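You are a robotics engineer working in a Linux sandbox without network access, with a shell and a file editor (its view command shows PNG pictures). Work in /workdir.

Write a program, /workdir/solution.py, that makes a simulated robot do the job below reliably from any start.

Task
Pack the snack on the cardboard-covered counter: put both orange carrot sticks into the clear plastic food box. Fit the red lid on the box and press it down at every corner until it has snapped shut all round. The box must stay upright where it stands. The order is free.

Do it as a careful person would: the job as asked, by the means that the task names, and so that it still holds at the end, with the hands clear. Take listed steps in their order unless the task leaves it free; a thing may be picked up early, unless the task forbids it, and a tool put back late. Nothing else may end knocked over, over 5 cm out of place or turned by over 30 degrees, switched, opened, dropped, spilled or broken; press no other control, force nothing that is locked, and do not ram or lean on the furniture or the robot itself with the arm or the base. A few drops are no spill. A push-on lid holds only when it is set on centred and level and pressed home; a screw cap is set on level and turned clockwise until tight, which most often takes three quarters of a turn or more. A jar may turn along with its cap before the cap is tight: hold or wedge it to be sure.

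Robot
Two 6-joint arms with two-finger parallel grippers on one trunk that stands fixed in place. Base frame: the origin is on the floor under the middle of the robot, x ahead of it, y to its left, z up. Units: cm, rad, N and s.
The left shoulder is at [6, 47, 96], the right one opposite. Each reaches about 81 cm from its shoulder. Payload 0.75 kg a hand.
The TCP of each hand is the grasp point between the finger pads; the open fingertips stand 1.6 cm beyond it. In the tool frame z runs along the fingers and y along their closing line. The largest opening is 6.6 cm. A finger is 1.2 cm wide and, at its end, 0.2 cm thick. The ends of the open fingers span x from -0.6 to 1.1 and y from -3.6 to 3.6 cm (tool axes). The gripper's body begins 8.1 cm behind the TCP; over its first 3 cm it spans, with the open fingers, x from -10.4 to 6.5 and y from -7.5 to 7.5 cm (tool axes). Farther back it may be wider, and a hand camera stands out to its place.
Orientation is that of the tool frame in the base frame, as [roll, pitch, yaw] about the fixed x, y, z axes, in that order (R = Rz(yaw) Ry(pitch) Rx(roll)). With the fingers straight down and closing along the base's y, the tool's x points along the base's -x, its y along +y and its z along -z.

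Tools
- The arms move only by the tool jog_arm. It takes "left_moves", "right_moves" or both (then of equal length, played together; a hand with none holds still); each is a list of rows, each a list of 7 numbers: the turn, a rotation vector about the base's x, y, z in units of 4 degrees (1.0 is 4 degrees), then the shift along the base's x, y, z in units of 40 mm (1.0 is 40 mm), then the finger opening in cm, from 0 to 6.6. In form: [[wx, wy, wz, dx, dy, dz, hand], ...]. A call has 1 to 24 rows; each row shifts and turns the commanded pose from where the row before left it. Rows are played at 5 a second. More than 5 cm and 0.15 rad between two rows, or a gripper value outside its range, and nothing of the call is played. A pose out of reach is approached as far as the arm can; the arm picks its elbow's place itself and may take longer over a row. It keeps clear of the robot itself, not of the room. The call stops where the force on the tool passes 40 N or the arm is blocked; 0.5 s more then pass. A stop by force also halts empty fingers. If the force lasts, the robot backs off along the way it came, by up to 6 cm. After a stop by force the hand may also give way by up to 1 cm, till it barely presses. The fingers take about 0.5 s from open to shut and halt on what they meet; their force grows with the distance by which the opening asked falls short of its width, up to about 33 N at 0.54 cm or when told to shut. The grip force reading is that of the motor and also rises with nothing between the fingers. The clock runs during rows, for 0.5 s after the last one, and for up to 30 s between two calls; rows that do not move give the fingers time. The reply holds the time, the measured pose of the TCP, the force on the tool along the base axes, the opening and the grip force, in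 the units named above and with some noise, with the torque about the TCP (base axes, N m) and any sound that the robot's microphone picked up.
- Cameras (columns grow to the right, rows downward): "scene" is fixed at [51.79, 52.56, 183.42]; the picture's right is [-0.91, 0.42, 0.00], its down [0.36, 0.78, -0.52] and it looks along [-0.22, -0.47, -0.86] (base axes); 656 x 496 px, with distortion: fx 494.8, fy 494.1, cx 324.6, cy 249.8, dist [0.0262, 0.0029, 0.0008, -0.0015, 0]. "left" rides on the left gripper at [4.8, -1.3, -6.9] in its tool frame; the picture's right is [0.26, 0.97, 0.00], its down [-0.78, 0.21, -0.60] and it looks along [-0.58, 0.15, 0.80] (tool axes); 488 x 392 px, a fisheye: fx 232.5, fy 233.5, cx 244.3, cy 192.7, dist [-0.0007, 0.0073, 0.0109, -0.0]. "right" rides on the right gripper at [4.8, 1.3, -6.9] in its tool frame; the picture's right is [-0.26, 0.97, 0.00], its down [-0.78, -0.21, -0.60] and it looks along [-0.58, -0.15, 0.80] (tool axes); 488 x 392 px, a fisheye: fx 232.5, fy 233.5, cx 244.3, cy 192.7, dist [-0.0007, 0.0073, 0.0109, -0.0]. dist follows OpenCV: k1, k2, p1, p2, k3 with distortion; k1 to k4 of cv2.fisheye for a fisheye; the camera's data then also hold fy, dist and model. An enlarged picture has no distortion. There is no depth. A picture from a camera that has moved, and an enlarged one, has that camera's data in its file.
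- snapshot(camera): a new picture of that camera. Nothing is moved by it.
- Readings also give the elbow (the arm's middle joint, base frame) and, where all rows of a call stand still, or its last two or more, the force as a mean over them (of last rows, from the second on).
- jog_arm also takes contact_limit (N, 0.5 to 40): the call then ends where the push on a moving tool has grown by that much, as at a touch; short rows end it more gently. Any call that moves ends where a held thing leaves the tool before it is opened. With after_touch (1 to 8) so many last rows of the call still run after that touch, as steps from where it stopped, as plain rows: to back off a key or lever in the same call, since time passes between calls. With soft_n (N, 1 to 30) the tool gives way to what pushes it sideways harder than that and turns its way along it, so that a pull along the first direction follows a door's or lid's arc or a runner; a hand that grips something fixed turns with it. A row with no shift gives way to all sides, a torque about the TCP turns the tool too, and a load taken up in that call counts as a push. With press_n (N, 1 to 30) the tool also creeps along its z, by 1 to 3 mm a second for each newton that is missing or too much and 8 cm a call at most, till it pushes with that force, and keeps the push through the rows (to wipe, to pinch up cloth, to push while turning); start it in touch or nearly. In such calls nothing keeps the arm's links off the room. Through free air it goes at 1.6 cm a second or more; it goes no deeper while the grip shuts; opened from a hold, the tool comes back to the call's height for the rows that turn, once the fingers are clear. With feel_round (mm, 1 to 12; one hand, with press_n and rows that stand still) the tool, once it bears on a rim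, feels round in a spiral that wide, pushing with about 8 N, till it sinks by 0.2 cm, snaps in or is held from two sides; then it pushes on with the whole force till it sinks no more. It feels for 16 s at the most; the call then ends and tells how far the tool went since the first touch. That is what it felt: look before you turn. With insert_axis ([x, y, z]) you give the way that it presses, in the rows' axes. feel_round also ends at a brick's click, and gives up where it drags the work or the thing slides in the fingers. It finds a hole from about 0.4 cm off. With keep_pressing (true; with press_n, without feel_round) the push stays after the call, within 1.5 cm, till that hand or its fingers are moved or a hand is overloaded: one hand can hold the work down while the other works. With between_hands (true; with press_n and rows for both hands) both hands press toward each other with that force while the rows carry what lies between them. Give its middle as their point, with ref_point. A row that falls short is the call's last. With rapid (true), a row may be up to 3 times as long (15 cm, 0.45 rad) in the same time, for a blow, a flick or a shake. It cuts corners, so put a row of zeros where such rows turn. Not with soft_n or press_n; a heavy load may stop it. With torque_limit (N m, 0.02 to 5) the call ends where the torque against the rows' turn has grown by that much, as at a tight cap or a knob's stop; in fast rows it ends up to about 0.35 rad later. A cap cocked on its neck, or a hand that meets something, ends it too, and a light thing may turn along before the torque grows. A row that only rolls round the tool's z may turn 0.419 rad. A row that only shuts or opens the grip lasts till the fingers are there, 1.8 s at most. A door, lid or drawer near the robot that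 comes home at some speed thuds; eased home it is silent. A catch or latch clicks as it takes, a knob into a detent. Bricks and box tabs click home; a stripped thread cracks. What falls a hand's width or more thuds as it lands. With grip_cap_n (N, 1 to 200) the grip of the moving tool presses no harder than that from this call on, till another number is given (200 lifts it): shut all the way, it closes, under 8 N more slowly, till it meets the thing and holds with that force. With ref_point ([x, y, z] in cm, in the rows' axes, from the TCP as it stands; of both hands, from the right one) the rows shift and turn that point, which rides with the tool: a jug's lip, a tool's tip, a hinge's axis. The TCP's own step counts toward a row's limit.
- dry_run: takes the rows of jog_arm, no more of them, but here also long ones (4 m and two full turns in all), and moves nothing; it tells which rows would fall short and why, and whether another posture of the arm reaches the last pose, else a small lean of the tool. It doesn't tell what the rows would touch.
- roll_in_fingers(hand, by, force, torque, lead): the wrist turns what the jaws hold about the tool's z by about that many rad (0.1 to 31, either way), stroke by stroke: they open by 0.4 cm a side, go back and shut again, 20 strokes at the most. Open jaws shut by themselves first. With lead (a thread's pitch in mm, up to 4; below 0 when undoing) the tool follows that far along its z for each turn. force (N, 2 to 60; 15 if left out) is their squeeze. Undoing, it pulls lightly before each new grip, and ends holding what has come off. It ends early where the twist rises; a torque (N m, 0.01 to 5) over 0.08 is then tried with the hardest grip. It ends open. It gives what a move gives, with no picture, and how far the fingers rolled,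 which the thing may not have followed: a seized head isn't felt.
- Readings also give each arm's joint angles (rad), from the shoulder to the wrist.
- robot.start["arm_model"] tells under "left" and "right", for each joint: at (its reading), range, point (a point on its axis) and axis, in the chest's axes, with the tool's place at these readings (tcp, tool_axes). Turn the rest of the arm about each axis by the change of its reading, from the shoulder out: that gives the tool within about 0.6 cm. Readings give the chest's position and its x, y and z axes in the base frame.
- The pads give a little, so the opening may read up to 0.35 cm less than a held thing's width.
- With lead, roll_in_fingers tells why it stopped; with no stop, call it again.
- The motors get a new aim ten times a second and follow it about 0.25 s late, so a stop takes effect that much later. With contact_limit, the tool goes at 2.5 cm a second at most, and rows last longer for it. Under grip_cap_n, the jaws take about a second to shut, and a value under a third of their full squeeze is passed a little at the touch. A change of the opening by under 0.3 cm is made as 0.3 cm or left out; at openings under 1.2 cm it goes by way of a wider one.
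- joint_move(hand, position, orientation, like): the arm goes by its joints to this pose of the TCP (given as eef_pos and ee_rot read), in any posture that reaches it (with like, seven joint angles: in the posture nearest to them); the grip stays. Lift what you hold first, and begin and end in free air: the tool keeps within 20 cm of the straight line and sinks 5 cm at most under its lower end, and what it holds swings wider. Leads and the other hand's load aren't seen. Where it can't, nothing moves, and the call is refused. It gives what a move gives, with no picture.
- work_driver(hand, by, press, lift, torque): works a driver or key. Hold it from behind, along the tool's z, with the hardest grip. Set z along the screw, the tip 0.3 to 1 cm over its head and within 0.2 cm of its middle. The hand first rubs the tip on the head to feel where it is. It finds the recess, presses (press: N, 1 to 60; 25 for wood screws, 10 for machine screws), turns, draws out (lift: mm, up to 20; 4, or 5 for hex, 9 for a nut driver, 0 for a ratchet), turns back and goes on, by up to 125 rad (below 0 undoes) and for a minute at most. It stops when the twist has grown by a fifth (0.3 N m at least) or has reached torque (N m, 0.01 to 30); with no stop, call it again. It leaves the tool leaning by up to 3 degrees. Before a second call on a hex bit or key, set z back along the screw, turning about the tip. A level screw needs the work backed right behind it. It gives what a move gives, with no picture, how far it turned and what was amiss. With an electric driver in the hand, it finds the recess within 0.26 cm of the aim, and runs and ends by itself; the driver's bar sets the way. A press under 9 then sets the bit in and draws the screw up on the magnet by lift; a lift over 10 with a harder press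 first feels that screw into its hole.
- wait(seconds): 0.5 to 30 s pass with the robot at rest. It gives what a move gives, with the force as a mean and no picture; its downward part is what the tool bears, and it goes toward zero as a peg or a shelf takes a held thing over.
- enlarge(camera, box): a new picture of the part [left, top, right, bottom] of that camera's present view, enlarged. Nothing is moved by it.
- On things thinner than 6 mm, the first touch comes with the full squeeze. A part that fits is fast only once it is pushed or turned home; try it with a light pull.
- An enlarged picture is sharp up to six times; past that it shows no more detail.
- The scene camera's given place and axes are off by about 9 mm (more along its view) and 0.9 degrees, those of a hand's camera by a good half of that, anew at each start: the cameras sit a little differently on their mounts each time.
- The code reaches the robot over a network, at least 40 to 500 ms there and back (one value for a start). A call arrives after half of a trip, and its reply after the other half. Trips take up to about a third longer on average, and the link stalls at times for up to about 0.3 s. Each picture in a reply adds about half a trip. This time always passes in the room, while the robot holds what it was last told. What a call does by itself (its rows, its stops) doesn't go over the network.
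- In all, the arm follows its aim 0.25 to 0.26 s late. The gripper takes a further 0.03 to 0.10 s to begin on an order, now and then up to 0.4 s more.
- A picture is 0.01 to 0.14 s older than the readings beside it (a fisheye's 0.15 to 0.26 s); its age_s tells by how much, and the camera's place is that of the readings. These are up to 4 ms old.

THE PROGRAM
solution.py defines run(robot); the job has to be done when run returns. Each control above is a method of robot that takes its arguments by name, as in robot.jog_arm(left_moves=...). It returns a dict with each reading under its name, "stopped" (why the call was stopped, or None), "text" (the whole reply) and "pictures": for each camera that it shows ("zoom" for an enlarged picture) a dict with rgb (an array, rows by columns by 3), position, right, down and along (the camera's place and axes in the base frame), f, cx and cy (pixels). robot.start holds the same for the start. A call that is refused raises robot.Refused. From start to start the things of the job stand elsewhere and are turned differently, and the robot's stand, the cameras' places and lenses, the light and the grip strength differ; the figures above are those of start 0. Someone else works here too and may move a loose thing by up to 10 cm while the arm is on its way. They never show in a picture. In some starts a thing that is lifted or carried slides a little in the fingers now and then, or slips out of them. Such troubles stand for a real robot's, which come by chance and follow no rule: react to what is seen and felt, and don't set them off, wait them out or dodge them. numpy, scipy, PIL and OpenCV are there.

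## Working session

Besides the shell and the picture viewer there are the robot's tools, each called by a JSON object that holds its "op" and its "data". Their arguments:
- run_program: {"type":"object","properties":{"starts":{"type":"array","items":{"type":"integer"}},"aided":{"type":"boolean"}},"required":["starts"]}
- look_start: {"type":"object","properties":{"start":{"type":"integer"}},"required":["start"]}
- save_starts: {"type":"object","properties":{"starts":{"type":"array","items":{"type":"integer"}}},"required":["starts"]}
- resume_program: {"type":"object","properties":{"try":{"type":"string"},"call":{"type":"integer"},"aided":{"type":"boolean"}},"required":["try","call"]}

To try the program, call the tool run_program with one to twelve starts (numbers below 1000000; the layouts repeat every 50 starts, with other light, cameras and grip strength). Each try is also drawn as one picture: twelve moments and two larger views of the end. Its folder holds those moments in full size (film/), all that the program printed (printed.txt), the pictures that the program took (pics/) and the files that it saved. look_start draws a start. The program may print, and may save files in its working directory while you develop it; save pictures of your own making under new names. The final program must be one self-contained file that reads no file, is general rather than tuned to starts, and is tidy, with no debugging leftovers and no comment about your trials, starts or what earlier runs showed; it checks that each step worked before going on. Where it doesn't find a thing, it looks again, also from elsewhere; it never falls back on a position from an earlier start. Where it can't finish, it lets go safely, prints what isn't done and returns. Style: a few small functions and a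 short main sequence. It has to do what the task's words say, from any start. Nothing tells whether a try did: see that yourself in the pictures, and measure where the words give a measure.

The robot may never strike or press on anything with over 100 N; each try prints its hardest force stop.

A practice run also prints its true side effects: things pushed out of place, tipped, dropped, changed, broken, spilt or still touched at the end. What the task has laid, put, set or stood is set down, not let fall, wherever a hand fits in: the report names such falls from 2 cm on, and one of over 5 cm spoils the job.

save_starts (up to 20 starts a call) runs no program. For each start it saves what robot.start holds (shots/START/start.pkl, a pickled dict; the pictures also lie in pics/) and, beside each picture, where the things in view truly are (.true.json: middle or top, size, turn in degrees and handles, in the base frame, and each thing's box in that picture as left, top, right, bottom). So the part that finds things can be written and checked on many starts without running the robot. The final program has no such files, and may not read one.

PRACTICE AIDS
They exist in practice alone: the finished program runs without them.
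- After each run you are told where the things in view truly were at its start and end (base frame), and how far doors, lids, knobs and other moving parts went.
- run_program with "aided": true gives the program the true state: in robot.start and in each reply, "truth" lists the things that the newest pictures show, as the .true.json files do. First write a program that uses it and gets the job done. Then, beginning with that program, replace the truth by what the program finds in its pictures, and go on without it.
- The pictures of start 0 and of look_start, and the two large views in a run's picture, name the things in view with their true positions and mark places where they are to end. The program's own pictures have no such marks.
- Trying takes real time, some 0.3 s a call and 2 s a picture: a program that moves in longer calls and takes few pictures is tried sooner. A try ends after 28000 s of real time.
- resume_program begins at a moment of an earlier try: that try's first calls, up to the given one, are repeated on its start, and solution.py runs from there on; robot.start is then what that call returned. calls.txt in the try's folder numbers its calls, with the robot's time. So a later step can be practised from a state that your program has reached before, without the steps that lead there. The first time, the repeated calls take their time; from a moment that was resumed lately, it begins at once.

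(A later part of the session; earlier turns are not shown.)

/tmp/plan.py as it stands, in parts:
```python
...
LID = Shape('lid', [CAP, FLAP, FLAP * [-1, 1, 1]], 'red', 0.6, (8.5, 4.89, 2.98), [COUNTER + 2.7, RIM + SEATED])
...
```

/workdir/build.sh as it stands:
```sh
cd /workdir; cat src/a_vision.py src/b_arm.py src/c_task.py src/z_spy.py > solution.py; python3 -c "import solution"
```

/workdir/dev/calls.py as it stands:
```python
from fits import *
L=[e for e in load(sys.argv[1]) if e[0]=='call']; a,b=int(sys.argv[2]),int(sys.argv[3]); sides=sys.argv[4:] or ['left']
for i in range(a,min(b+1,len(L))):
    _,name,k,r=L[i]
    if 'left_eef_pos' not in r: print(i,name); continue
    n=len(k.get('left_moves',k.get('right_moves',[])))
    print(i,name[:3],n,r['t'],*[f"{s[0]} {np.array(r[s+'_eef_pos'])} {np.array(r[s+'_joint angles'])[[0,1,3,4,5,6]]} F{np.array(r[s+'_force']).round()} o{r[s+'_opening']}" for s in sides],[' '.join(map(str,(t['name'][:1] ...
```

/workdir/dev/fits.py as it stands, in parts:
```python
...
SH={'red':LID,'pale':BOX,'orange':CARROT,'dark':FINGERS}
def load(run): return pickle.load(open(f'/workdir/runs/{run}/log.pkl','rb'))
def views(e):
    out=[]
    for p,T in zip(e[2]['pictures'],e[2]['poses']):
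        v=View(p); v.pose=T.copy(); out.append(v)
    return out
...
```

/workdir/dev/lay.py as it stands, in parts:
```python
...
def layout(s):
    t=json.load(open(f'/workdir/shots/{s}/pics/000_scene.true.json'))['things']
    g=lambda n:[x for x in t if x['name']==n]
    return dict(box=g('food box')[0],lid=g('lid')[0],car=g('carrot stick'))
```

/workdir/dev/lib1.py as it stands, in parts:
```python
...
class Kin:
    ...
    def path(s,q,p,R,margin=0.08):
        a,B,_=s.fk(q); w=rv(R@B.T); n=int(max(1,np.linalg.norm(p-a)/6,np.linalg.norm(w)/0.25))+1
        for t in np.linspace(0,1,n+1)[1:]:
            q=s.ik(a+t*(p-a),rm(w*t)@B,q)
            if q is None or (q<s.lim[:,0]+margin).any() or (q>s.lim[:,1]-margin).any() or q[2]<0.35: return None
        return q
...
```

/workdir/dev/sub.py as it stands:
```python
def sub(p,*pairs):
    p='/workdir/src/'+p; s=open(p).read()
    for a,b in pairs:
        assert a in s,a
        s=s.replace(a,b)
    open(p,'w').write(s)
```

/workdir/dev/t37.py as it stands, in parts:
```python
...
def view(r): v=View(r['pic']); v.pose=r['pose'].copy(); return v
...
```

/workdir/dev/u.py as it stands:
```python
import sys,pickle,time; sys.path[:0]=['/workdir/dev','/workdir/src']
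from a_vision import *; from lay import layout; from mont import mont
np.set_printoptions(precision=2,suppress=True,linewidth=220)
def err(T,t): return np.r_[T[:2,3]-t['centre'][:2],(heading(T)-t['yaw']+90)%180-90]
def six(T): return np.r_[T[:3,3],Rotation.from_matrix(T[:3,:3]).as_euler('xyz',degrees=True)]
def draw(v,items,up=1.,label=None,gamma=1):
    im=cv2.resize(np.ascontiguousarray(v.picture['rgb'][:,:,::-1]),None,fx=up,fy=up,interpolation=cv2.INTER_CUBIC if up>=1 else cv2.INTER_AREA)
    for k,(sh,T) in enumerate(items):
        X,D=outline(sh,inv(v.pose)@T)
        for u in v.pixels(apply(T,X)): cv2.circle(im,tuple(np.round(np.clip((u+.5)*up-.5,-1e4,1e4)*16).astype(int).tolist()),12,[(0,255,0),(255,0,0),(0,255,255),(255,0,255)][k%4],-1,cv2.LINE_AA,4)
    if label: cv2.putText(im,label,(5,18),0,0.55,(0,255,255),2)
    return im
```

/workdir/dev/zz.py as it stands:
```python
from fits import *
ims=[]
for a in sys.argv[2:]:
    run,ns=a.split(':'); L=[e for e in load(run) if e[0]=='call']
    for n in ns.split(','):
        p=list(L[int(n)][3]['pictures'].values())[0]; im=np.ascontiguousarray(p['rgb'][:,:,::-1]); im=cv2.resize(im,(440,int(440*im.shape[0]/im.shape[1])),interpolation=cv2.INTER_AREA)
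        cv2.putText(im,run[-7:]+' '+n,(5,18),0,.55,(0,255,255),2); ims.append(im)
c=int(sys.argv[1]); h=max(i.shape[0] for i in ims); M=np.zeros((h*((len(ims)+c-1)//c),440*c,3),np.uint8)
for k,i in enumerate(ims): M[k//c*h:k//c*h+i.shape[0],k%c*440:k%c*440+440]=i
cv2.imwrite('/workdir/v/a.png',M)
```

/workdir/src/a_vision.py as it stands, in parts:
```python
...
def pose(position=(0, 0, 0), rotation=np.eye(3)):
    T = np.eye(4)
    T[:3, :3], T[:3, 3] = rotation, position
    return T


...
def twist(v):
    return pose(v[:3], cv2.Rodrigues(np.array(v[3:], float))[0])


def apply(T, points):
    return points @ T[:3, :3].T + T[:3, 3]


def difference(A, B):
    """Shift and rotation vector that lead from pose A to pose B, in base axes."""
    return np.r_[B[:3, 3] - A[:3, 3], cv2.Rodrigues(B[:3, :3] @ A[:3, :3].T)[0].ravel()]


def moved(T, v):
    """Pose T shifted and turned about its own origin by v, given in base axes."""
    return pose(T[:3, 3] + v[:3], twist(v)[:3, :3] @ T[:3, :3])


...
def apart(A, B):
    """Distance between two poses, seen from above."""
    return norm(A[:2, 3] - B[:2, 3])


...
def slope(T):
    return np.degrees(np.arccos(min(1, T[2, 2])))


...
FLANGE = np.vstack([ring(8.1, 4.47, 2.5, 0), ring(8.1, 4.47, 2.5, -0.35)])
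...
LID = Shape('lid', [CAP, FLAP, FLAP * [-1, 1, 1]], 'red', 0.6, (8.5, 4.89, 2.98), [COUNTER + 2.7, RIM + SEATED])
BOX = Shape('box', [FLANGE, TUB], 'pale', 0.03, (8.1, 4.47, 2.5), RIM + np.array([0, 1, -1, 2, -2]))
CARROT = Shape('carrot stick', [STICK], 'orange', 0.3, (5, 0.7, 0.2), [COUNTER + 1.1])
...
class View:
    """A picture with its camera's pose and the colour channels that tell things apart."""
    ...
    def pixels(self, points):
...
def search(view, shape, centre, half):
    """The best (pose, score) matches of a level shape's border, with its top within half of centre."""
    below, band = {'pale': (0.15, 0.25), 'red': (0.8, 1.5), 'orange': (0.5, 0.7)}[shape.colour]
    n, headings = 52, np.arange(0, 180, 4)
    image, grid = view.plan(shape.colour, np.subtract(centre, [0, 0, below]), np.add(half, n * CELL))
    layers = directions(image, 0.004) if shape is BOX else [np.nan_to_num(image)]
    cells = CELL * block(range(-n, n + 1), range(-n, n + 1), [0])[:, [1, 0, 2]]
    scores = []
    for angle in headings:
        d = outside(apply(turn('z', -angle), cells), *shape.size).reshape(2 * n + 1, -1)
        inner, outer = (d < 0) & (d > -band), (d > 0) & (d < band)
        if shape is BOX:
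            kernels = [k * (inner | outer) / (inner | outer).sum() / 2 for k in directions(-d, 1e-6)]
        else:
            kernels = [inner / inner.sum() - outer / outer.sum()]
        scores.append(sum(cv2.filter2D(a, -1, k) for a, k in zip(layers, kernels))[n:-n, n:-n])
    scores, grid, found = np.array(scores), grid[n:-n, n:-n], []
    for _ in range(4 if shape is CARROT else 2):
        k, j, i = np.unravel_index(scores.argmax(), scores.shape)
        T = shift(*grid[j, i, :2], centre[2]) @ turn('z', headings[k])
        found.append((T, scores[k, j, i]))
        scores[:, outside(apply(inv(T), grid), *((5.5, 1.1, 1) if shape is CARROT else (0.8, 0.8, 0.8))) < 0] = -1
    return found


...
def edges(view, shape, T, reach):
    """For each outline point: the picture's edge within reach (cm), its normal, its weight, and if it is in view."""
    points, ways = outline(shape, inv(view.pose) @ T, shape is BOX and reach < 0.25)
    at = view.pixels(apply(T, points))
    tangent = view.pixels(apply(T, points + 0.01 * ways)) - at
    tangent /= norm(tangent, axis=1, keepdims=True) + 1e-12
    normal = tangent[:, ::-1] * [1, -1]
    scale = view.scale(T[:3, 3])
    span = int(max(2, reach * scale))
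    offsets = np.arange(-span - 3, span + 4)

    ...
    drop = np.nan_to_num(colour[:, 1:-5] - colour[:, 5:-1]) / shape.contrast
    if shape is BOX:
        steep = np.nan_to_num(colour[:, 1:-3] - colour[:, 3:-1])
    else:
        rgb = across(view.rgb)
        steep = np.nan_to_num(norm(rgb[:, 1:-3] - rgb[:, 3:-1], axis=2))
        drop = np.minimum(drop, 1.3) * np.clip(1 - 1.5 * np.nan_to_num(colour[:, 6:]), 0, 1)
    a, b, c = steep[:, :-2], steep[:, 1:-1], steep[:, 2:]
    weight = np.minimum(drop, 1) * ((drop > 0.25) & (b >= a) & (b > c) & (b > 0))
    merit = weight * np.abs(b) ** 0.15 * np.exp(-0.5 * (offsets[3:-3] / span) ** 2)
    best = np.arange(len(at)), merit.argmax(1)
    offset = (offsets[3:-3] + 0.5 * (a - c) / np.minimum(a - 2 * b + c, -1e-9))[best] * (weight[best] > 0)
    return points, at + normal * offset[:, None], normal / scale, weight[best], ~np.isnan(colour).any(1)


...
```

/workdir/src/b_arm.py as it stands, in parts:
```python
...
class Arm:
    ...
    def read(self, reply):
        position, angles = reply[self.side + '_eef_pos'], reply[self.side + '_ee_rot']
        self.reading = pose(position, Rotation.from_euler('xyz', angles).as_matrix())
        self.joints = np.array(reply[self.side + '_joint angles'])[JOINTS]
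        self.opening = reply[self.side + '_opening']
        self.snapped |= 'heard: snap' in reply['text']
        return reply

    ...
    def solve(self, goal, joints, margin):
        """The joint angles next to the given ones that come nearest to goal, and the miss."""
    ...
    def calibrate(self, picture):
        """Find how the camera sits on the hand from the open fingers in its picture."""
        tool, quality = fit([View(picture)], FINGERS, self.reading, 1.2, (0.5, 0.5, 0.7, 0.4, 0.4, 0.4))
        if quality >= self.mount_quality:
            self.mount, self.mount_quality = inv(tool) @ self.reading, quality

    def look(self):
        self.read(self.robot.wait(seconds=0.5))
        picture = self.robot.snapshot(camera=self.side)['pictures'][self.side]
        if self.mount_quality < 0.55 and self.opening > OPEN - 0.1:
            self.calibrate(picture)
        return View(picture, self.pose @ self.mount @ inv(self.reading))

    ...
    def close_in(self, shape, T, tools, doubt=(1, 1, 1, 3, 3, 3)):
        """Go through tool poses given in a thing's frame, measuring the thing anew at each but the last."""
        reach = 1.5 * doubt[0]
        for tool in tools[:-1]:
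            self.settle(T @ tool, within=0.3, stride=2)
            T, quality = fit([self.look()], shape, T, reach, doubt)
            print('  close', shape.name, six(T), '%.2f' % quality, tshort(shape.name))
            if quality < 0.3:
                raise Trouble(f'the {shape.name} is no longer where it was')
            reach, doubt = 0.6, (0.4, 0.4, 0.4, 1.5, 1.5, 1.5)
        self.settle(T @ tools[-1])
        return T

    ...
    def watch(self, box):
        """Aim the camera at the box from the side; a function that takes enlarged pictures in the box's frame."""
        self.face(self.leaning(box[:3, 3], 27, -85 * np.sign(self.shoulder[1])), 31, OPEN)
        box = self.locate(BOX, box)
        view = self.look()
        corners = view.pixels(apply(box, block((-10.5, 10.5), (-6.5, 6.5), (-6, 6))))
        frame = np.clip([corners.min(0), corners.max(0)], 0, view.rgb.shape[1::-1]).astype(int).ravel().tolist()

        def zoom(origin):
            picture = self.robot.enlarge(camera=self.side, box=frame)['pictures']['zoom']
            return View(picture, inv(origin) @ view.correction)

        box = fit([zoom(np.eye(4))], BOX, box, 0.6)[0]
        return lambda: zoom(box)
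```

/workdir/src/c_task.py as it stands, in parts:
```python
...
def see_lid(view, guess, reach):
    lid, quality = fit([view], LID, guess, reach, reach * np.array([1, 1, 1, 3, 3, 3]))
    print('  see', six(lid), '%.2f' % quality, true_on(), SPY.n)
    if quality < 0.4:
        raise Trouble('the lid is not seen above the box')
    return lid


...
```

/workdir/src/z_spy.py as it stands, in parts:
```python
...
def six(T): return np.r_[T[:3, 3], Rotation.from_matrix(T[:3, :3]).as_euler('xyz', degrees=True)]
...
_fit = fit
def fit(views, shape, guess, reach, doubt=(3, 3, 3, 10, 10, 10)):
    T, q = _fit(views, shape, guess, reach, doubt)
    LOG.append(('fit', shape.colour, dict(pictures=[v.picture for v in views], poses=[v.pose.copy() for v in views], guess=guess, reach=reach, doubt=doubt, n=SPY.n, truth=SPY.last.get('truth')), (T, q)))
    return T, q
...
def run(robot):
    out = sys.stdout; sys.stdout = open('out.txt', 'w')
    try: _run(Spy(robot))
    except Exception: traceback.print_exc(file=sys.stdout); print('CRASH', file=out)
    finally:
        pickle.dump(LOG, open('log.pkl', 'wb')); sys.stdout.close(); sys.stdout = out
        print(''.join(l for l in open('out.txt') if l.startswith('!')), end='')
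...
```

```bash
cd /workdir/dev; python3 - <<'E'
from sub import sub
s=open('/workdir/src/a_vision.py').read()
a=s.index('def fit(views'); 
s=s[:a]+'''def descend(view, shape, rough, guess, reach, doubt):
    """Fit an outline from coarse to fine, at first with the rough shape."""
    def misfit(T):
        return ((view.pixels(apply(T, points)) - at) * normal).sum(1)

    T, stiffness = guess, 1 / np.r_[doubt[:3], np.radians(doubt[3:])] ** 2
    for span in np.geomspace(reach, 0.12, 9)[np.r_[0, 0, 0:9]]:
        points, at, normal, weight, in_view = edges(view, shape if span < 0.25 else rough, T, span)
        for tolerance in np.maximum(0.05, span * 0.7 ** np.arange(1, 5)):
            r = misfit(T)
            J = np.array([misfit(T @ twist(d)) - r for d in 1e-4 * np.eye(6)]) / 1e-4
            W = J * weight / (1 + (r / tolerance) ** 2) / 0.1 ** 2
            pull = W @ r + stiffness * difference(np.eye(4), inv(guess) @ T)
            T = T @ twist(-np.linalg.solve(W @ J.T + np.diag(stiffness), pull))
    return T, np.mean(weight * (np.abs(misfit(T)) < 0.1)) / np.sqrt(max(in_view.mean(), 0.4))


def fit(view, shape, guess, reach, doubt=(3, 3, 3, 10, 10, 10)):
    """The pose whose outline matches the picture, and the quality of the match (0 to 1).

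    reach: how far off the guess's outline may be (cm); doubt: its spread (cm, degrees).
    The box is clear and shows several outlines, so its flange is also tried by itself.
    """
    starts = [BOX, BOX._replace(parts=[FLANGE])] if shape is BOX else [shape]
    return max((descend(view, shape, rough, guess, reach, doubt) for rough in starts), key=lambda result: result[1])


def sightings(view, shape, middle, half):
    """The likely (pose, merit) of a shape within half of middle, the best first."""
    found, distinct = [], []
    for top in shape.tops:
        for guess, score in search(view, shape, np.r_[middle, top], half):
            if score > 0.2:
                T, quality = fit(view, shape, guess, 1.2, (2, 2, 2, 6, 6, 6))
                found.append((quality * min(1, 2 * score) / (1 + (slope(T) / 20) ** 2), T, quality, score))
    for merit, T, quality, score in sorted(found, key=lambda entry: -entry[0]):
        if all(apart(T, other) > 3 for other, _ in distinct):
            distinct.append((T, merit))
            if half[0] < 20: print('    sight', shape.name, T[:3, 3].round(1), 'm %.2f q %.2f s %.2f' % (merit, quality, score))
    return distinct
'''
open('/workdir/src/a_vision.py','w').write(s)
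sub('a_vision.py',("'pale', 0.03,","'pale', 0.06,"),("shape is BOX and reach < 0.25)","shape is BOX and reach < 0.25)"),
("""    if shape is BOX:
        steep =""","""    if shape.colour == 'pale':
        steep ="""),("(drop > 0.25)","(drop > 0.15)"))
import re
for f in ('b_arm.py','c_task.py'):
    s=open('/workdir/src/'+f).read()
    s=s.replace('fit([View(picture)]','fit(View(picture)').replace('fit([self.look()]','fit(self.look()').replace('fit([zoom(np.eye(4))]','fit(zoom(np.eye(4))').replace('fit([view]','fit(view')
    open('/workdir/src/'+f,'w').write(s)
sub('z_spy.py',("def fit(views, shape","def fit(view, shape"),("_fit(views, shape","_fit(view, shape"),("pictures=[v.picture for v in views], poses=[v.pose.copy() for v in views]","pictures=[view.picture], poses=[view.pose.copy()]"))
E
grep -n "fit(" ../src/*.py | cut -c1-140
cat > t42.py <<'E'
# refit all logged tracking fits; old and new quality by kind
from fits import *
import glob,os,collections
from multiprocessing import Pool
def job(run):
    out=[]
    for e in load(run):
        if e[0]!='fit' or e[2]['doubt'][0]==2 and e[2]['reach']==1.2: continue
        v=views(e)[0]; k=e[2]; kind=(e[1],'fish' if v.picture.get('model')=='fisheye' else 'zoom',k['reach'],k['doubt'][0])
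        T,q=fit(v,SH[e[1]],k['guess'],k['reach'],k['doubt']); d=norm(difference(T,e[3][0])*[1,1,1,6,6,6])
        extra=None
        if k['reach']==1.5:
            rng=np.random.default_rng(k['n']); extra=[]
            for _ in range(3):
                g=moved(k['guess'],np.r_[rng.normal(size=3)*1.2,rng.normal(size=3)*.05])
                extra.append([(norm(difference(U,T)*[1,1,1,6,6,6]),qq) for U,qq in (fit(v,SH[e[1]],g,r,k['doubt']) for r in (1.5,3,4))])
        out.append((kind,run,k['n'],e[3][1],q,d,extra))
    return out
if __name__=='__main__':
    runs=sorted(os.path.basename(r) for r in glob.glob('/workdir/runs/019*')+glob.glob('/workdir/runs/02*'))
    with Pool(2) as P: R=sum(P.map(job,runs,1),[])
    K=collections.defaultdict(list)
    for r in R: K[r[0]].append(r)
    for k,a in sorted(K.items()):
        print(k,len(a),'q',np.percentile([r[4] for r in a],[0,5,20,50,100]),'low',[(r[1][2:],r[2],round(r[3],2),round(r[4],2)) for r in sorted(a,key=lambda r:r[4])[:3]],'moved',[(r[1][2:],r[2],round(r[5],1)) for r in a if r[5]>.35][:6])
        if k[2]==1.5:
            X=np.array([x for r in a for x in r[6]]); print('    perturbed fail',(X[:,:,0]>.5).mean(0),'q of fails',[np.sort(X[X[:,j,0]>.5,j,1])[::-1][:6] for j in range(3)])
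E
export OMP_NUM_THREADS=1; time python3 t42.py 2>&1 | sed 's/np.float64//g'
```

```text
../src/a_vision.py:245:    def misfit(T):
../src/a_vision.py:252:            r = misfit(T)
../src/a_vision.py:253:            J = np.array([misfit(T @ twist(d)) - r for d in 1e-4 * np.eye(6)]) / 1e-4
../src/a_vision.py:257:    return T, np.mean(weight * (np.abs(misfit(T)) < 0.1)) / np.sqrt(max(in_view.mean(), 0.4))
../src/a_vision.py:260:def fit(view, shape, guess, reach, doubt=(3, 3, 3, 10, 10, 10)):
../src/a_vision.py:276:                T, quality = fit(view, shape, guess, 1.2, (2, 2, 2, 6, 6, 6))
../src/b_arm.py:183:        tool, quality = fit(View(picture), FINGERS, self.reading, 1.2, (0.5, 0.5, 0.7, 0.4, 0.4, 0.4))
../src/b_arm.py:225:            T, quality = fit(self.look(), shape, T, reach, doubt)
../src/b_arm.py:235:        T, quality = fit(self.look(), shape, self.pose @ inv(hold), 2, (1, 1, 0.5, 8, 8, 8))
../src/b_arm.py:282:        box = fit(zoom(np.eye(4)), BOX, box, 0.6)[0]
../src/c_task.py:29:    def misfit(x, ends):
../src/c_task.py:119:    lid, quality = fit(view, LID, guess, reach, reach * np.array([1, 1, 1, 3, 3, 3]))
../src/c_task.py:132:    seen, quality = fit(view, BOX, np.eye(4), 0.6, (0.3, 0.3, 0.02, 0.1, 0.1, 1))
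../src/z_spy.py:27:def fit(view, shape, guess, reach, doubt=(3, 3, 3, 10, 10, 10)):
../src/z_spy.py:28:    T, q = _fit(view, shape, guess, reach, doubt)
('dark', 'fish', 1.2, 0.5) 40 q [0.56 0.56 0.66 0.69 0.7 ] low [('9_start8', 0, (0.6), (0.56)), ('0_start8', 0, (0.6), (0.56)), ('1_start8', 0, (0.6), (0.56))] moved []
('orange', 'fish', 0.6, 0.4) 41 q [0.48 0.53 0.56 0.66 0.98] low [('9_start22', 290, (0.49), (0.48)), ('9_start22', 397, (0.57), (0.5)), ('9_start1', 180, (0.58), (0.53))] moved []
('orange', 'fish', 1.5, 1) 41 q [0.46 0.48 0.54 0.65 1.  ] low [('9_start22', 183, (0.65), (0.46)), ('9_start22', 77, (0.67), (0.47)), ('9_start22', 127, (0.63), (0.48))] moved []
    perturbed fail [0.5  0.41 0.44] q of fails [array([0.96, 0.95, 0.93, 0.93, 0.92, 0.9 ]), array([0.95, 0.92, 0.9 , 0.86, 0.86, 0.85]), array([0.95, 0.91, 0.91, 0.9 , 0.88, 0.88])]
('orange', 'fish', 2, 1) 75 q [0.6  0.66 0.7  0.76 0.99] low [('9_start13', 163, (0.61), (0.6)), ('9_start8', 28, (0.65), (0.63)), ('9_start22', 94, (0.53), (0.65))] moved []
('pale', 'fish', 0.75, 0.5) 33 q [0.07 0.1  0.23 0.58 0.79] low [('9_start22', 206, (0.18), (0.07)), ('9_start1', 47, (0.09), (0.1)), ('9_start22', 154, (0.18), (0.1))] moved [('9_start1', 47, (1.8)), ('9_start1', 97, (1.7)), ('9_start22', 48, (1.8)), ('9_start22', 101, (0.7)), ('9_start22', 154, (0.6)), ('9_start22', 206, (1.1))]
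('pale', 'zoom', 0.6, 0.3) 23 q [0.07 0.44 0.52 0.64 0.84] low [('9_start13', 218, (0.15), (0.07)), ('9_start1', 246, (0.48), (0.43)), ('1_start9', 54, (0.66), (0.47))] moved []
('pale', 'zoom', 0.6, 3) 27 q [0.61 0.67 0.83 0.85 0.95] low [('1_start0', 20, (0.67), (0.61)), ('1_start16', 29, (0.72), (0.64)), ('1_start0', 55, (0.67), (0.75))] moved [('1_start0', 55, (1.2)), ('1_start0', 114, (1.2)), ('1_start8', 115, (1.2)), ('1_start9', 35, (0.7))]
('red', 'fish', 0.6, 0.4) 66 q [0.22 0.33 0.67 0.74 0.93] low [('1_start0', 122, (0.34), (0.22)), ('1_start0', 126, (0.41), (0.3)), ('1_start0', 30, (0.49), (0.33))] moved [('1_start0', 122, (0.4))]
('red', 'fish', 1.5, 1) 58 q [0.31 0.55 0.68 0.77 0.95] low [('1_start0', 24, (0.38), (0.31)), ('1_start0', 60, (0.39), (0.33)), ('1_start0', 119, (0.42), (0.36))] moved []
    perturbed fail [0.13 0.11 0.11] q of fails [array([0.88, 0.87, 0.84, 0.83, 0.69, 0.65]), array([0.87, 0.87, 0.87, 0.84, 0.83, 0.83]), array([0.88, 0.87, 0.87, 0.84, 0.84, 0.84])]
('red', 'fish', 2, 1) 33 q [0.12 0.23 0.61 0.67 0.83] low [('1_start0', 38, (0.44), (0.12)), ('1_start0', 75, (0.24), (0.12)), ('9_start2', 202, (0.35), (0.29))] moved [('1_start0', 38, (5.3)), ('1_start0', 75, (1.9))]
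('red', 'zoom', 0.8, (0.8)) 101 q [0.82 0.85 0.87 0.91 0.98] low [('9_start8', 215, (0.83), (0.82)), ('0_start1', 144, (0.88), (0.82)), ('0_start22', 163, (0.84), (0.82))] moved []
('red', 'zoom', 1.2, (1.2)) 18 q [0.95 0.95 0.97 0.98 1.  ] low [('0_start8', 208, (0.95), (0.95)), ('1_start8', 61, (0.95), (0.95)), ('0_start22', 169, (0.96), (0.96))] moved []
('red', 'zoom', 2.5, (2.5)) 23 q [0.75 0.8  0.83 0.84 0.94] low [('9_start1', 296, (0.78), (0.75)), ('9_start1', 246, (0.82), (0.8)), ('1_start26', 39, (0.82), (0.8))] moved []
real	0m48.428s
user	1m33.798s
sys	0m0.822s
```

```bash
cd /workdir/dev; cat > t43.py <<'E'
from fits import *
F=[e for e in load('021_start0') if e[0]=='fit']; ims=[]
for e in [e for e in F if e[1]=='red' and e[2]['reach']==1.5]:
    v=views(e)[0]; g=e[2]['guess']; print(six(g))
    for r in (1.5,3,4,6):
        T,q=fit(v,LID,g,r,e[2]['doubt']); print('  ',r,six(T),'%.2f'%q)
    ims.append(draw(v,[(LID,g),(LID,T)],.9))
cv2.imwrite('/workdir/v/a.png',np.hstack(ims))
E
python3 t43.py; python3 calls.py 021_start0 12 26 right | cut -c1-130
```

```text
[ 40.53 -17.67  93.87   0.     0.   -88.43]
   1.5 [ 36.86 -15.12  95.41   8.46  -4.   -87.2 ] 0.31
   3 [ 41.94 -15.64  95.35   0.53   1.51 -86.98] 0.83
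   4 [ 41.94 -15.64  95.35   0.52   1.51 -86.99] 0.83
   6 [ 41.94 -15.64  95.35   0.53   1.51 -86.98] 0.83
[ 40.53 -17.65  93.89   0.     0.   -88.46]
   1.5 [ 37.01 -14.98  95.47   7.9   -4.37 -89.93] 0.33
   3 [ 41.97 -15.67  95.33   0.67   1.57 -87.14] 0.87
   4 [ 41.97 -15.67  95.33   0.67   1.57 -87.14] 0.87
   6 [ 41.97 -15.67  95.33   0.67   1.56 -87.14] 0.87
[ 41.03 -17.72  94.18   0.     0.   -88.93]
   1.5 [ 38.5  -15.7   95.21  20.03   0.08 -90.34] 0.36
   3 [ 42.08 -15.85  95.7    2.01   0.46 -87.4 ] 0.84
   4 [ 42.08 -15.85  95.7    2.01   0.46 -87.4 ] 0.84
   6 [ 42.08 -15.85  95.7    2.01   0.46 -87.4 ] 0.84
12 jog 8 49.4 r [ 38.81 -19.17 109.15] [ 0.73  0.38  0.94 -0.07  1.96  0.04] F[ 3.  3. -2.] o6.6 ['f 46.7 11.0 94.5 -11 0', 'l 41.
13 wai 0 50.6 r [ 38.79 -19.25 109.18] [ 0.73  0.38  0.94 -0.07  1.96  0.04] F[ 5.  4. -1.] o6.6 ['f 46.7 11.0 94.5 -11 0', 'l 41.
14 snapshot
15 jog 22 56.7 r [ 38.78 -19.3  109.3 ] [ 0.73  0.38  0.94 -0.07  1.96  0.04] F[5. 5. 1.] o6.6 ['f 46.7 11.0 94.5 -11 0', 'l 41.0 
16 wai 0 57.8 r [ 38.78 -19.31 109.31] [ 0.73  0.38  0.94 -0.07  1.96  0.04] F[4. 5. 0.] o6.6 ['f 46.7 11.0 94.5 -11 0', 'l 41.0 -
17 snapshot
18 wai 0 64.6 r [ 38.78 -19.37 109.4 ] [ 0.73  0.38  0.94 -0.07  1.96  0.04] F[ 1.  2. -1.] o6.6 ['f 46.7 11.0 94.5 -11 0', 'l 41.
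19 snapshot
20 enlarge
21 jog 21 70.0 r [ 30.34 -15.72  97.98] [ 1.32  0.04  2.12 -1.16  1.07  0.33] F[1. 3. 6.] o3.19 ['f 46.7 11.0 94.5 -11 0', 'l 41.0
22 jog 2 71.0 r [ 30.58 -15.57  97.14] [ 1.33  0.08  2.11 -1.18  1.09  0.36] F[ -1. -13.  -1.] o3.19 ['f 46.7 11.0 94.5 -11 0', 'l
23 wai 0 72.2 r [ 30.59 -15.52  97.11] [ 1.33  0.08  2.11 -1.18  1.09  0.36] F[ -2. -12.  -0.] o3.19 ['f 46.7 11.0 94.5 -11 0', 'l
24 snapshot
25 jog 3 73.7 r [ 29.55 -13.11  95.57] [ 1.41  0.22  2.08 -1.31  1.19  0.49] F[ -0. -13.   2.] o3.19 ['f 46.7 11.0 94.5 -11 0', 'l
26 wai 0 74.9 r [ 29.56 -13.06  95.59] [ 1.41  0.22  2.08 -1.31  1.19  0.49] F[ -0. -12.   1.] o3.19 ['f 46.7 11.0 94.5 -11 0', 'l
```

View /workdir/v/a.png

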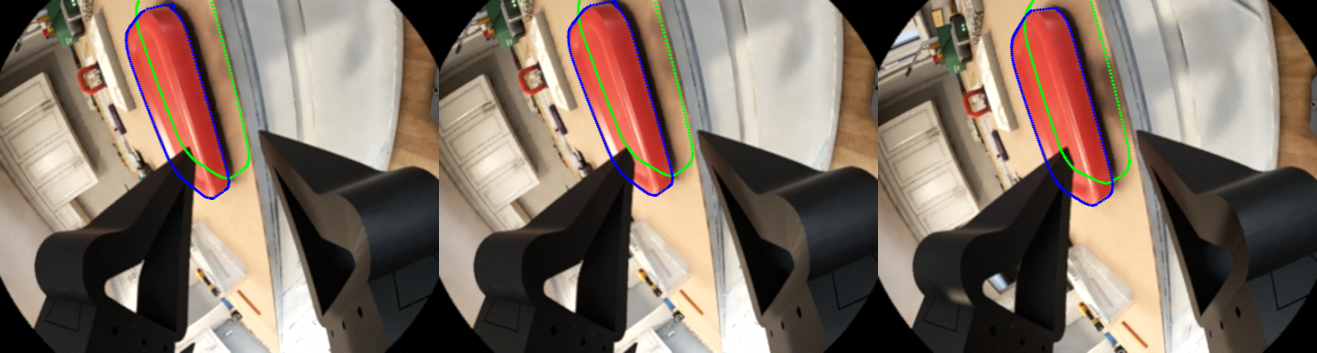

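```bash
cd /workdir/dev; cat > t44.py <<'E'
from fits import *
import glob,os
from multiprocessing import Pool
R=pickle.load(open('boxes.pkl','rb'))
def near(run):
    out=[]
    for e in load(run):
        if e[0]=='fit' and e[1]=='pale' and e[2]['reach']==.75:
            v=views(e)[0]; k=e[2]; T,q=fit(v,BOX,k['guess'],.75,k['doubt']); out.append((run[2:],k['n'],round(q,2),round(e[3][1],2),difference(k['guess'],T)[:3].round(1).tolist()))
    return out
def loc(i):
    r=R[i]; v=View(r['pic']); v.pose=r['pose'].copy()
    if r['zoom']: return None
    S=sightings(v,BOX,np.array(r['t']['centre'][:2])+np.random.uniform(-3,3,2),(20.01,20.01))
    ok=[norm(err(T,r['t'])[:2])<4 and abs(err(T,r['t'])[2])<10 for T,m in S]
    return max([m for (T,m),o in zip(S,ok) if o],default=0),max([m for (T,m),o in zip(S,ok) if not o],default=0),i
if __name__=='__main__':
    with Pool(2) as P:
        for x in sum(P.map(near,sorted(os.path.basename(r) for r in glob.glob('/workdir/runs/020*'))),[]): print(*x)
        X=np.array([x for x in P.map(loc,range(len(R)),2) if x])
    print('good',X[np.argsort(X[:,0])][:10].tolist().__repr__()[:0],X[np.argsort(X[:,0])][:10].T,'\nbad',X[np.argsort(-X[:,1])][:12].T)
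E
export OMP_NUM_THREADS=1; time python3 t44.py 2>&1 | sed 's/np.float64//g'; cat t30.py
```

```text
0_start1 46 0.62 0.98 [-0.1, -0.5, -0.3]
0_start1 97 0.76 1.01 [-0.2, -0.2, -0.1]
0_start13 82 0.61 0.96 [0.2, 0.6, 0.7]
0_start13 171 0.68 1.02 [-0.2, 0.8, 0.6]
0_start22 46 0.41 0.66 [-0.4, 0.4, 0.3]
0_start22 100 0.35 0.55 [1.1, -0.2, -0.1]
0_start26 46 0.47 0.75 [-0.5, -0.4, -0.3]
0_start26 96 0.74 1.03 [-0.5, -0.5, -0.3]
0_start8 39 0.66 1.01 [0.5, 0.1, 0.0]
0_start8 85 0.58 0.88 [-0.0, 0.2, 0.3]
0_start8 139 0.67 1.03 [0.6, 0.1, -0.1]
0_start9 50 0.71 1.01 [0.2, -0.2, 0.0]
0_start9 96 0.79 1.01 [0.3, -0.1, 0.3]
good  [[  0.     0.     0.43   0.48   0.5    0.55   0.61   0.61   0.63   0.63]
 [  0.3    0.33   0.36   0.24   0.22   0.25   0.18   0.23   0.22   0.  ]
 [ 60.    63.    29.    61.   115.   102.    14.    92.   105.    76.  ]] 
bad [[  0.89   0.64   0.71   0.76   0.69   0.82   0.86   0.8    0.8    0.95   0.79   0.63]
 [  0.52   0.45   0.41   0.41   0.4    0.4    0.4    0.4    0.39   0.38   0.38   0.37]
 [103.    12.    48.    81.   104.     6.    74.    82.    69.    90.     7.    30.  ]]
from u import *
import a_vision; a_vision.print=lambda *a:0
from multiprocessing import Pool
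def one(s):
    cv2.setNumThreads(1)
    v=View(pickle.load(open(f'/workdir/shots/{s}/start.pkl','rb'))['pictures']['scene']); l=layout(s%50); r=[]
    for sh,ts in((BOX,[l['box']]),(LID,[l['lid']]),(CARROT,l['car'])):
        S=sightings(v,sh,(42,4),(22,46)); ok=[min(norm(T[:2,3]-t['centre'][:2]) for t in ts)<4.5 for T,m in S]
        r.append(','.join('%s%.0f'%('' if o else 'x',100*m) for o,(T,m) in list(zip(ok,S))[:len(ts)+1]))
    return '%d: '%s+' '.join(r)
if __name__=='__main__':
    import os
    print(*Pool(2).map(one,sorted(int(x) for x in os.listdir('/workdir/shots'))[:40]),sep=' | ')
real	6m58.979s
user	13m34.218s
sys	0m6.967s
```

```bash
cd /workdir/dev; cat > t45.py <<'E'
from fits import *
import glob,os,a_vision; a_vision.print=lambda *a:0
from multiprocessing import Pool
def job(run):
    out=[]; seen=set()
    for e in load(run):
        k=e[2]
        if e[0]=='fit' and e[1] in('red','orange') and k['reach']==1.2 and k['doubt'][0]==2 and k['pictures'][0].get('model')=='fisheye' and k['n'] not in seen:
            seen.add(k['n']); sh=SH[e[1]]; ts=[t for t in k['truth'] if t['name']==sh.name]
            S=sightings(views(e)[0],sh,k['guess'][:2,3],(13,13)); ok=[min(norm(T[:2,3]-t['centre'][:2]) for t in ts)<3 for T,m in S]
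            out.append((e[1]=='red',max([m for (T,m),o in zip(S,ok) if o],default=0),max([m for (T,m),o in zip(S,ok) if not o],default=0)))
    return out
if __name__=='__main__':
    with Pool(2) as P: X=np.array(sum(P.map(job,sorted(os.path.basename(r) for r in glob.glob('/workdir/runs/019*')+glob.glob('/workdir/runs/02*'))),[]))
    for k in (0,1): Y=X[X[:,0]==k]; print(k,len(Y),np.sort(Y[:,1])[:10],np.sort(Y[:,2])[::-1][:10])
E
export OMP_NUM_THREADS=1; time python3 t45.py; time python3 t30.py
```

```text
0 43 [0.48 0.52 0.53 0.53 0.54 0.55 0.58 0.6  0.61 0.62] [0.5  0.43 0.42 0.42 0.41 0.41 0.4  0.4  0.38 0.32]
1 52 [0.   0.14 0.62 0.66 0.73 0.75 0.83 0.83 0.83 0.84] [0.18 0.13 0.1  0.01 0.   0.   0.   0.   0.   0.  ]
0: 88,34 86 62,46,x38 | 1: 88 89 60,51,x25 | 2: 93 88 67,58,x26 | 3: 81 73 58,54,x27 | 4: 84,x24 86 55,35,x32 | 5: 78,34 68 67,53,x19 | 6: 68,x23 95 79,57,17 | 7: 98 94 74,67,18 | 8: 76,46 59 63,57 | 9: x67 70 60,55,x15 | 10: 76 94 x83,60 | 11: 79,x32 79 55,49,17 | 12: 71,x30 83 68,64,x32 | 13: 76,23 64 89,64,26 | 14: 66 90 95,68,58 | 15: 84 77 64,63,26 | 16: 57,36 91 90,68,x25 | 17: 84 84 92,83,33 | 18: 51,x42 58,57 55,50,x30 | 19: 96 79 65,49,x21 | 20: 91 68 73,40,x16 | 21: 73,x16 46,x27 76,47,x39 | 22: 81 61 60,56,x24 | 23: 66,37 90 55,17,16 | 24: 49 87 62,57 | 25: 66,12 89 60,45,x38 | 26: 88 86 87,63,x32 | 27: 97 94 52,50,8 | 28: 79,x34 68 55,48,x14 | 29: 76 97 73,41 | 30: 63 93 94,86,x28 | 31: 76 73 70,54,19 | 32: 82 96 89,61,x15 | 33: 68,x30 78 57,53,x41 | 34: 95 73 48,47,x6 | 35: 88 73 55,50 | 36: 91 84 56,47,x16 | 37: 71 79 90,85,33 | 38: 61,x26 82 95,58 | 39: 72 75 57,51,x32
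real	0m51.311s
user	1m29.510s
sys	0m1.437s

real	6m44.828s
user	12m52.712s
sys	0m7.896s
```

```bash
cd /workdir/dev; python3 - <<'E'
from sub import sub
sub('a_vision.py',("min(1, 2 * score)","min(1, score * (2 if shape is BOX else 1.25))"))
s=open('t45.py').read().replace("            out.append((e[1]=='red'","            if max([m for (T,m),o in zip(S,ok) if o],default=0)<.45: print(run,k['n'],e[1],S[:1] and six(S[0][0]),[(t['centre'],t['tilt']) for t in ts])\n            out.append((e[1]=='red'")
open('t45.py','w').write(s)
E
export OMP_NUM_THREADS=1; python3 t45.py; python3 - <<'E'
from u import *
import a_vision; a_vision.print=lambda *a:0
for s,sh,k in((9,BOX,'box'),(10,CARROT,'car')):
    v=View(pickle.load(open(f'/workdir/shots/{s}/start.pkl','rb'))['pictures']['scene']); l=layout(s)
    print([(six(T),round(m,2)) for T,m in sightings(v,sh,(42,4),(22,46))], l[k]['centre'] if k=='box' else [c['centre'] for c in l[k]])
E
```

```text
021_start0 87 red [ 38.34 -16.33  95.83   4.48  -0.91  90.3 ] [([41.0, -17.0, 93.3], 0)]
021_start0 98 red [ 45.08 -29.12  92.68   0.14   1.9  130.7 ] [([41.0, -17.0, 93.3], 0)]
0 43 [0.47 0.48 0.5  0.51 0.53 0.54 0.55 0.56 0.56 0.58] [0.31 0.27 0.27 0.26 0.26 0.26 0.25 0.25 0.24 0.2 ]
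1 52 [0.   0.09 0.62 0.66 0.73 0.75 0.83 0.83 0.83 0.84] [0.12 0.08 0.08 0.   0.   0.   0.   0.   0.   0.  ]
[(array([40.03,  6.49, 99.17, -1.58, -0.06, 19.58]), np.float64(0.67))] [37.8, 2.3, 94.5]
[(array([36.65, 16.35, 94.94, -1.34, -4.68, 38.  ]), np.float64(0.73)), (array([ 51.44,  12.32,  92.65,   0.06,   2.47, 146.87]), np.float64(0.53))] [[50.4, 14.7, 92.0], [32.7, 19.2, 92.0]]
```

```bash
cd /workdir/dev; sed -n '36,62p' ../runs/021_start0/out.txt | sed 's/  */ /g' | cut -c1-150; python3 calls.py 021_start0 76 100 right | cut -c1-120;  python3 zz.py 3 021_start0:84,87,98
```

```text
 held lid [ -3.22 -0.48 -0.43 2.08 -33.1 -31.02] 0.24 0.0 [(41.0, -17.0, 93.3, -90.0, 0)]
! the lid is not held properly 75 150.0
find lid [ 40.59 -19.6 92.12 0. 0. 89.8 ] right 80 163.7
 sight box [47. 11.9 96.5] q 0.76 s 0.43
 sight box [59.7 15.7 97.7] q 0.33 s 0.51
 sight box [ 51. 21.1 101.2] q 0.45 s 0.30
 sight box [63.7 26.9 93. ] q 0.36 s 0.29
 sight box [ 54. 11.4 102.2] q 0.42 s 0.17
! the box does not seem to stand level
find lid [ 40.74 -17.66 93.64 0. 0. 90.83] right 91 192.2
 sight box [47. 11.9 96.5] q 0.76 s 0.42
 sight box [56.3 14. 99.9] q 0.42 s 0.40
 sight box [ 50.3 21.2 101.6] q 0.46 s 0.27
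 sight box [ 53.8 11.6 102.6] q 0.53 s 0.17
 sight box [61.7 23.6 93.7] q 0.20 s 0.12
! the box does not seem to stand level
find lid [ 39.29 -17.86 93.49 0. 0. 90.61] right 102 215.8
 sight box [47. 12. 96.2] q 0.61 s 0.56
 sight box [56.8 14.5 99.5] q 0.40 s 0.45
 sight box [ 50.1 21.2 101.6] q 0.50 s 0.29
 sight box [ 54.7 12. 102.1] q 0.51 s 0.17
 sight box [ 51.6 11.1 102.8] q 0.37 s 0.19
 sight lid [ 40.5 -16.4 94.1] q 0.93 s 1.08
 found [ 41.03 -17.72 94.18 0. 0. 91.07] [(41.0, -17.0, 93.3, -90.0, 0)] skew [3.36 2.08 0.27]
 lid plan -10 -2 180 [180, 180] True
 sight box [45.7 8.9 98.6] q 0.62 s 0.70
 sight box [44.6 3.7 94.5] q 0.38 s 0.33
76 jog 22 155.5 r [ 30.56 -11.73  97.81] [ 1.41  0.23  2.02 -1.36  1.23  0.55] F[ 0.  2. -8.] o0.0 ['f 46.7 11.0 94.5 -1
77 jog 4 157.0 r [ 26.91 -11.78  99.3 ] [ 1.51  0.19  2.02 -1.3   1.32  0.53] F[ 2.  1. -6.] o0.0 ['f 46.7 11.0 94.5 -11
78 jog 3 158.2 r [ 26.88 -11.82 104.4 ] [ 1.51  0.1   1.95 -1.26  1.36  0.36] F[ 1. -1. -9.] o0.0 ['f 46.7 11.0 94.5 -11
79 jog 24 163.7 r [ 19.83 -46.83 114.76] [ 0.22 -0.87  1.97 -0.15  1.74  0.19] F[-0.  3. -8.] o6.6 ['f 46.7 11.0 94.5 -1
80 snapshot
81 jog 16 169.2 r [ 39.41   2.09 105.52] [ 1.01  0.53  0.91 -0.11  1.21  0.04] F[-12. -22. -10.] o6.6 ['f 46.7 11.0 94.5
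82 wai 0 170.4 r [ 39.41   2.11 105.54] [ 1.01  0.53  0.91 -0.11  1.21  0.04] F[-12. -21.  -9.] o6.6 ['f 46.7 11.0 94.5 
83 snapshot
84 jog 16 179.1 r [ 19.85 -46.97 115.67] [ 0.21 -0.88  1.94 -0.14  1.74  0.15] F[ 2.  2. -9.] o6.6 ['f 46.7 11.0 94.5 -1
85 jog 11 182.0 r [ 19.84 -46.99 115.78] [ 0.2  -0.88  1.94 -0.14  1.74  0.15] F[ 1.  3. -6.] o6.6 ['f 46.7 11.0 94.5 -1
86 wai 0 183.1 r [ 19.84 -46.99 115.8 ] [ 0.2  -0.88  1.94 -0.14  1.74  0.15] F[ 2.  4. -5.] o6.6 ['f 46.7 11.0 94.5 -11
87 snapshot
88 jog 11 188.2 r [ 19.81 -47.   115.89] [ 0.2  -0.88  1.93 -0.14  1.74  0.15] F[ 2.  3. -3.] o6.6 ['f 46.7 11.0 94.5 -1
89 jog 11 191.1 r [ 33.34 -17.28 116.37] [ 0.88  0.21  0.94 -0.12  1.95  0.06] F[-11. -15. -16.] o6.6 ['f 46.7 11.0 94.5
90 wai 0 192.2 r [ 33.34 -17.26 116.39] [ 0.88  0.21  0.94 -0.12  1.95  0.06] F[-10. -14. -16.] o6.6 ['f 46.7 11.0 94.5 
91 snapshot
92 jog 8 196.1 r [ 38.94   1.93 106.37] [ 1.01  0.5   0.94 -0.11  1.2   0.05] F[-11. -20.  -8.] o6.6 ['f 46.7 11.0 94.5 
93 wai 0 197.2 r [ 38.95   1.96 106.4 ] [ 1.01  0.5   0.94 -0.11  1.2   0.05] F[-11. -19.  -7.] o6.6 ['f 46.7 11.0 94.5 
94 snapshot
95 jog 16 205.7 r [ 19.9  -46.93 115.73] [ 0.21 -0.88  1.94 -0.14  1.73  0.15] F[ 1.  3. -9.] o6.6 ['f 46.7 11.0 94.5 -1
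96 jog 7 207.8 r [ 19.84 -46.99 115.76] [ 0.2  -0.88  1.94 -0.14  1.73  0.15] F[-0.  2. -7.] o6.6 ['f 46.7 11.0 94.5 -11
97 wai 0 208.9 r [ 19.84 -46.99 115.79] [ 0.2  -0.88  1.94 -0.14  1.73  0.15] F[ 1.  2. -7.] o6.6 ['f 46.7 11.0 94.5 -11
98 snapshot
99 jog 7 212.5 r [ 19.83 -47.01 115.85] [ 0.2  -0.88  1.94 -0.14  1.73  0.15] F[ 0.  3. -4.] o6.6 ['f 46.7 11.0 94.5 -11
100 jog 7 214.6 r [ 33.97 -35.31 117.31] [ 0.46 -0.12  1.33 -0.1   1.93  0.1 ] F[-11.  -6. -13.] o6.6 ['f 46.7 11.0 94.5Traceback (most recent call last):
  File "/workdir/dev/zz.py", line 6, in <module>
    p=list(L[int(n)][3]['pictures'].values())[0]; im=np.ascontiguousarray(p['rgb'][:,:,::-1]); im=cv2.resize(im,(440,int(440*im.shape[0]/im.shape[1])),interpolation=cv2.INTER_AREA)
      ~~~~~~~~~~~~~~~~~~~~~~~~~~~~~~~~~~~~~~~^^^
IndexError: list index out of range
```

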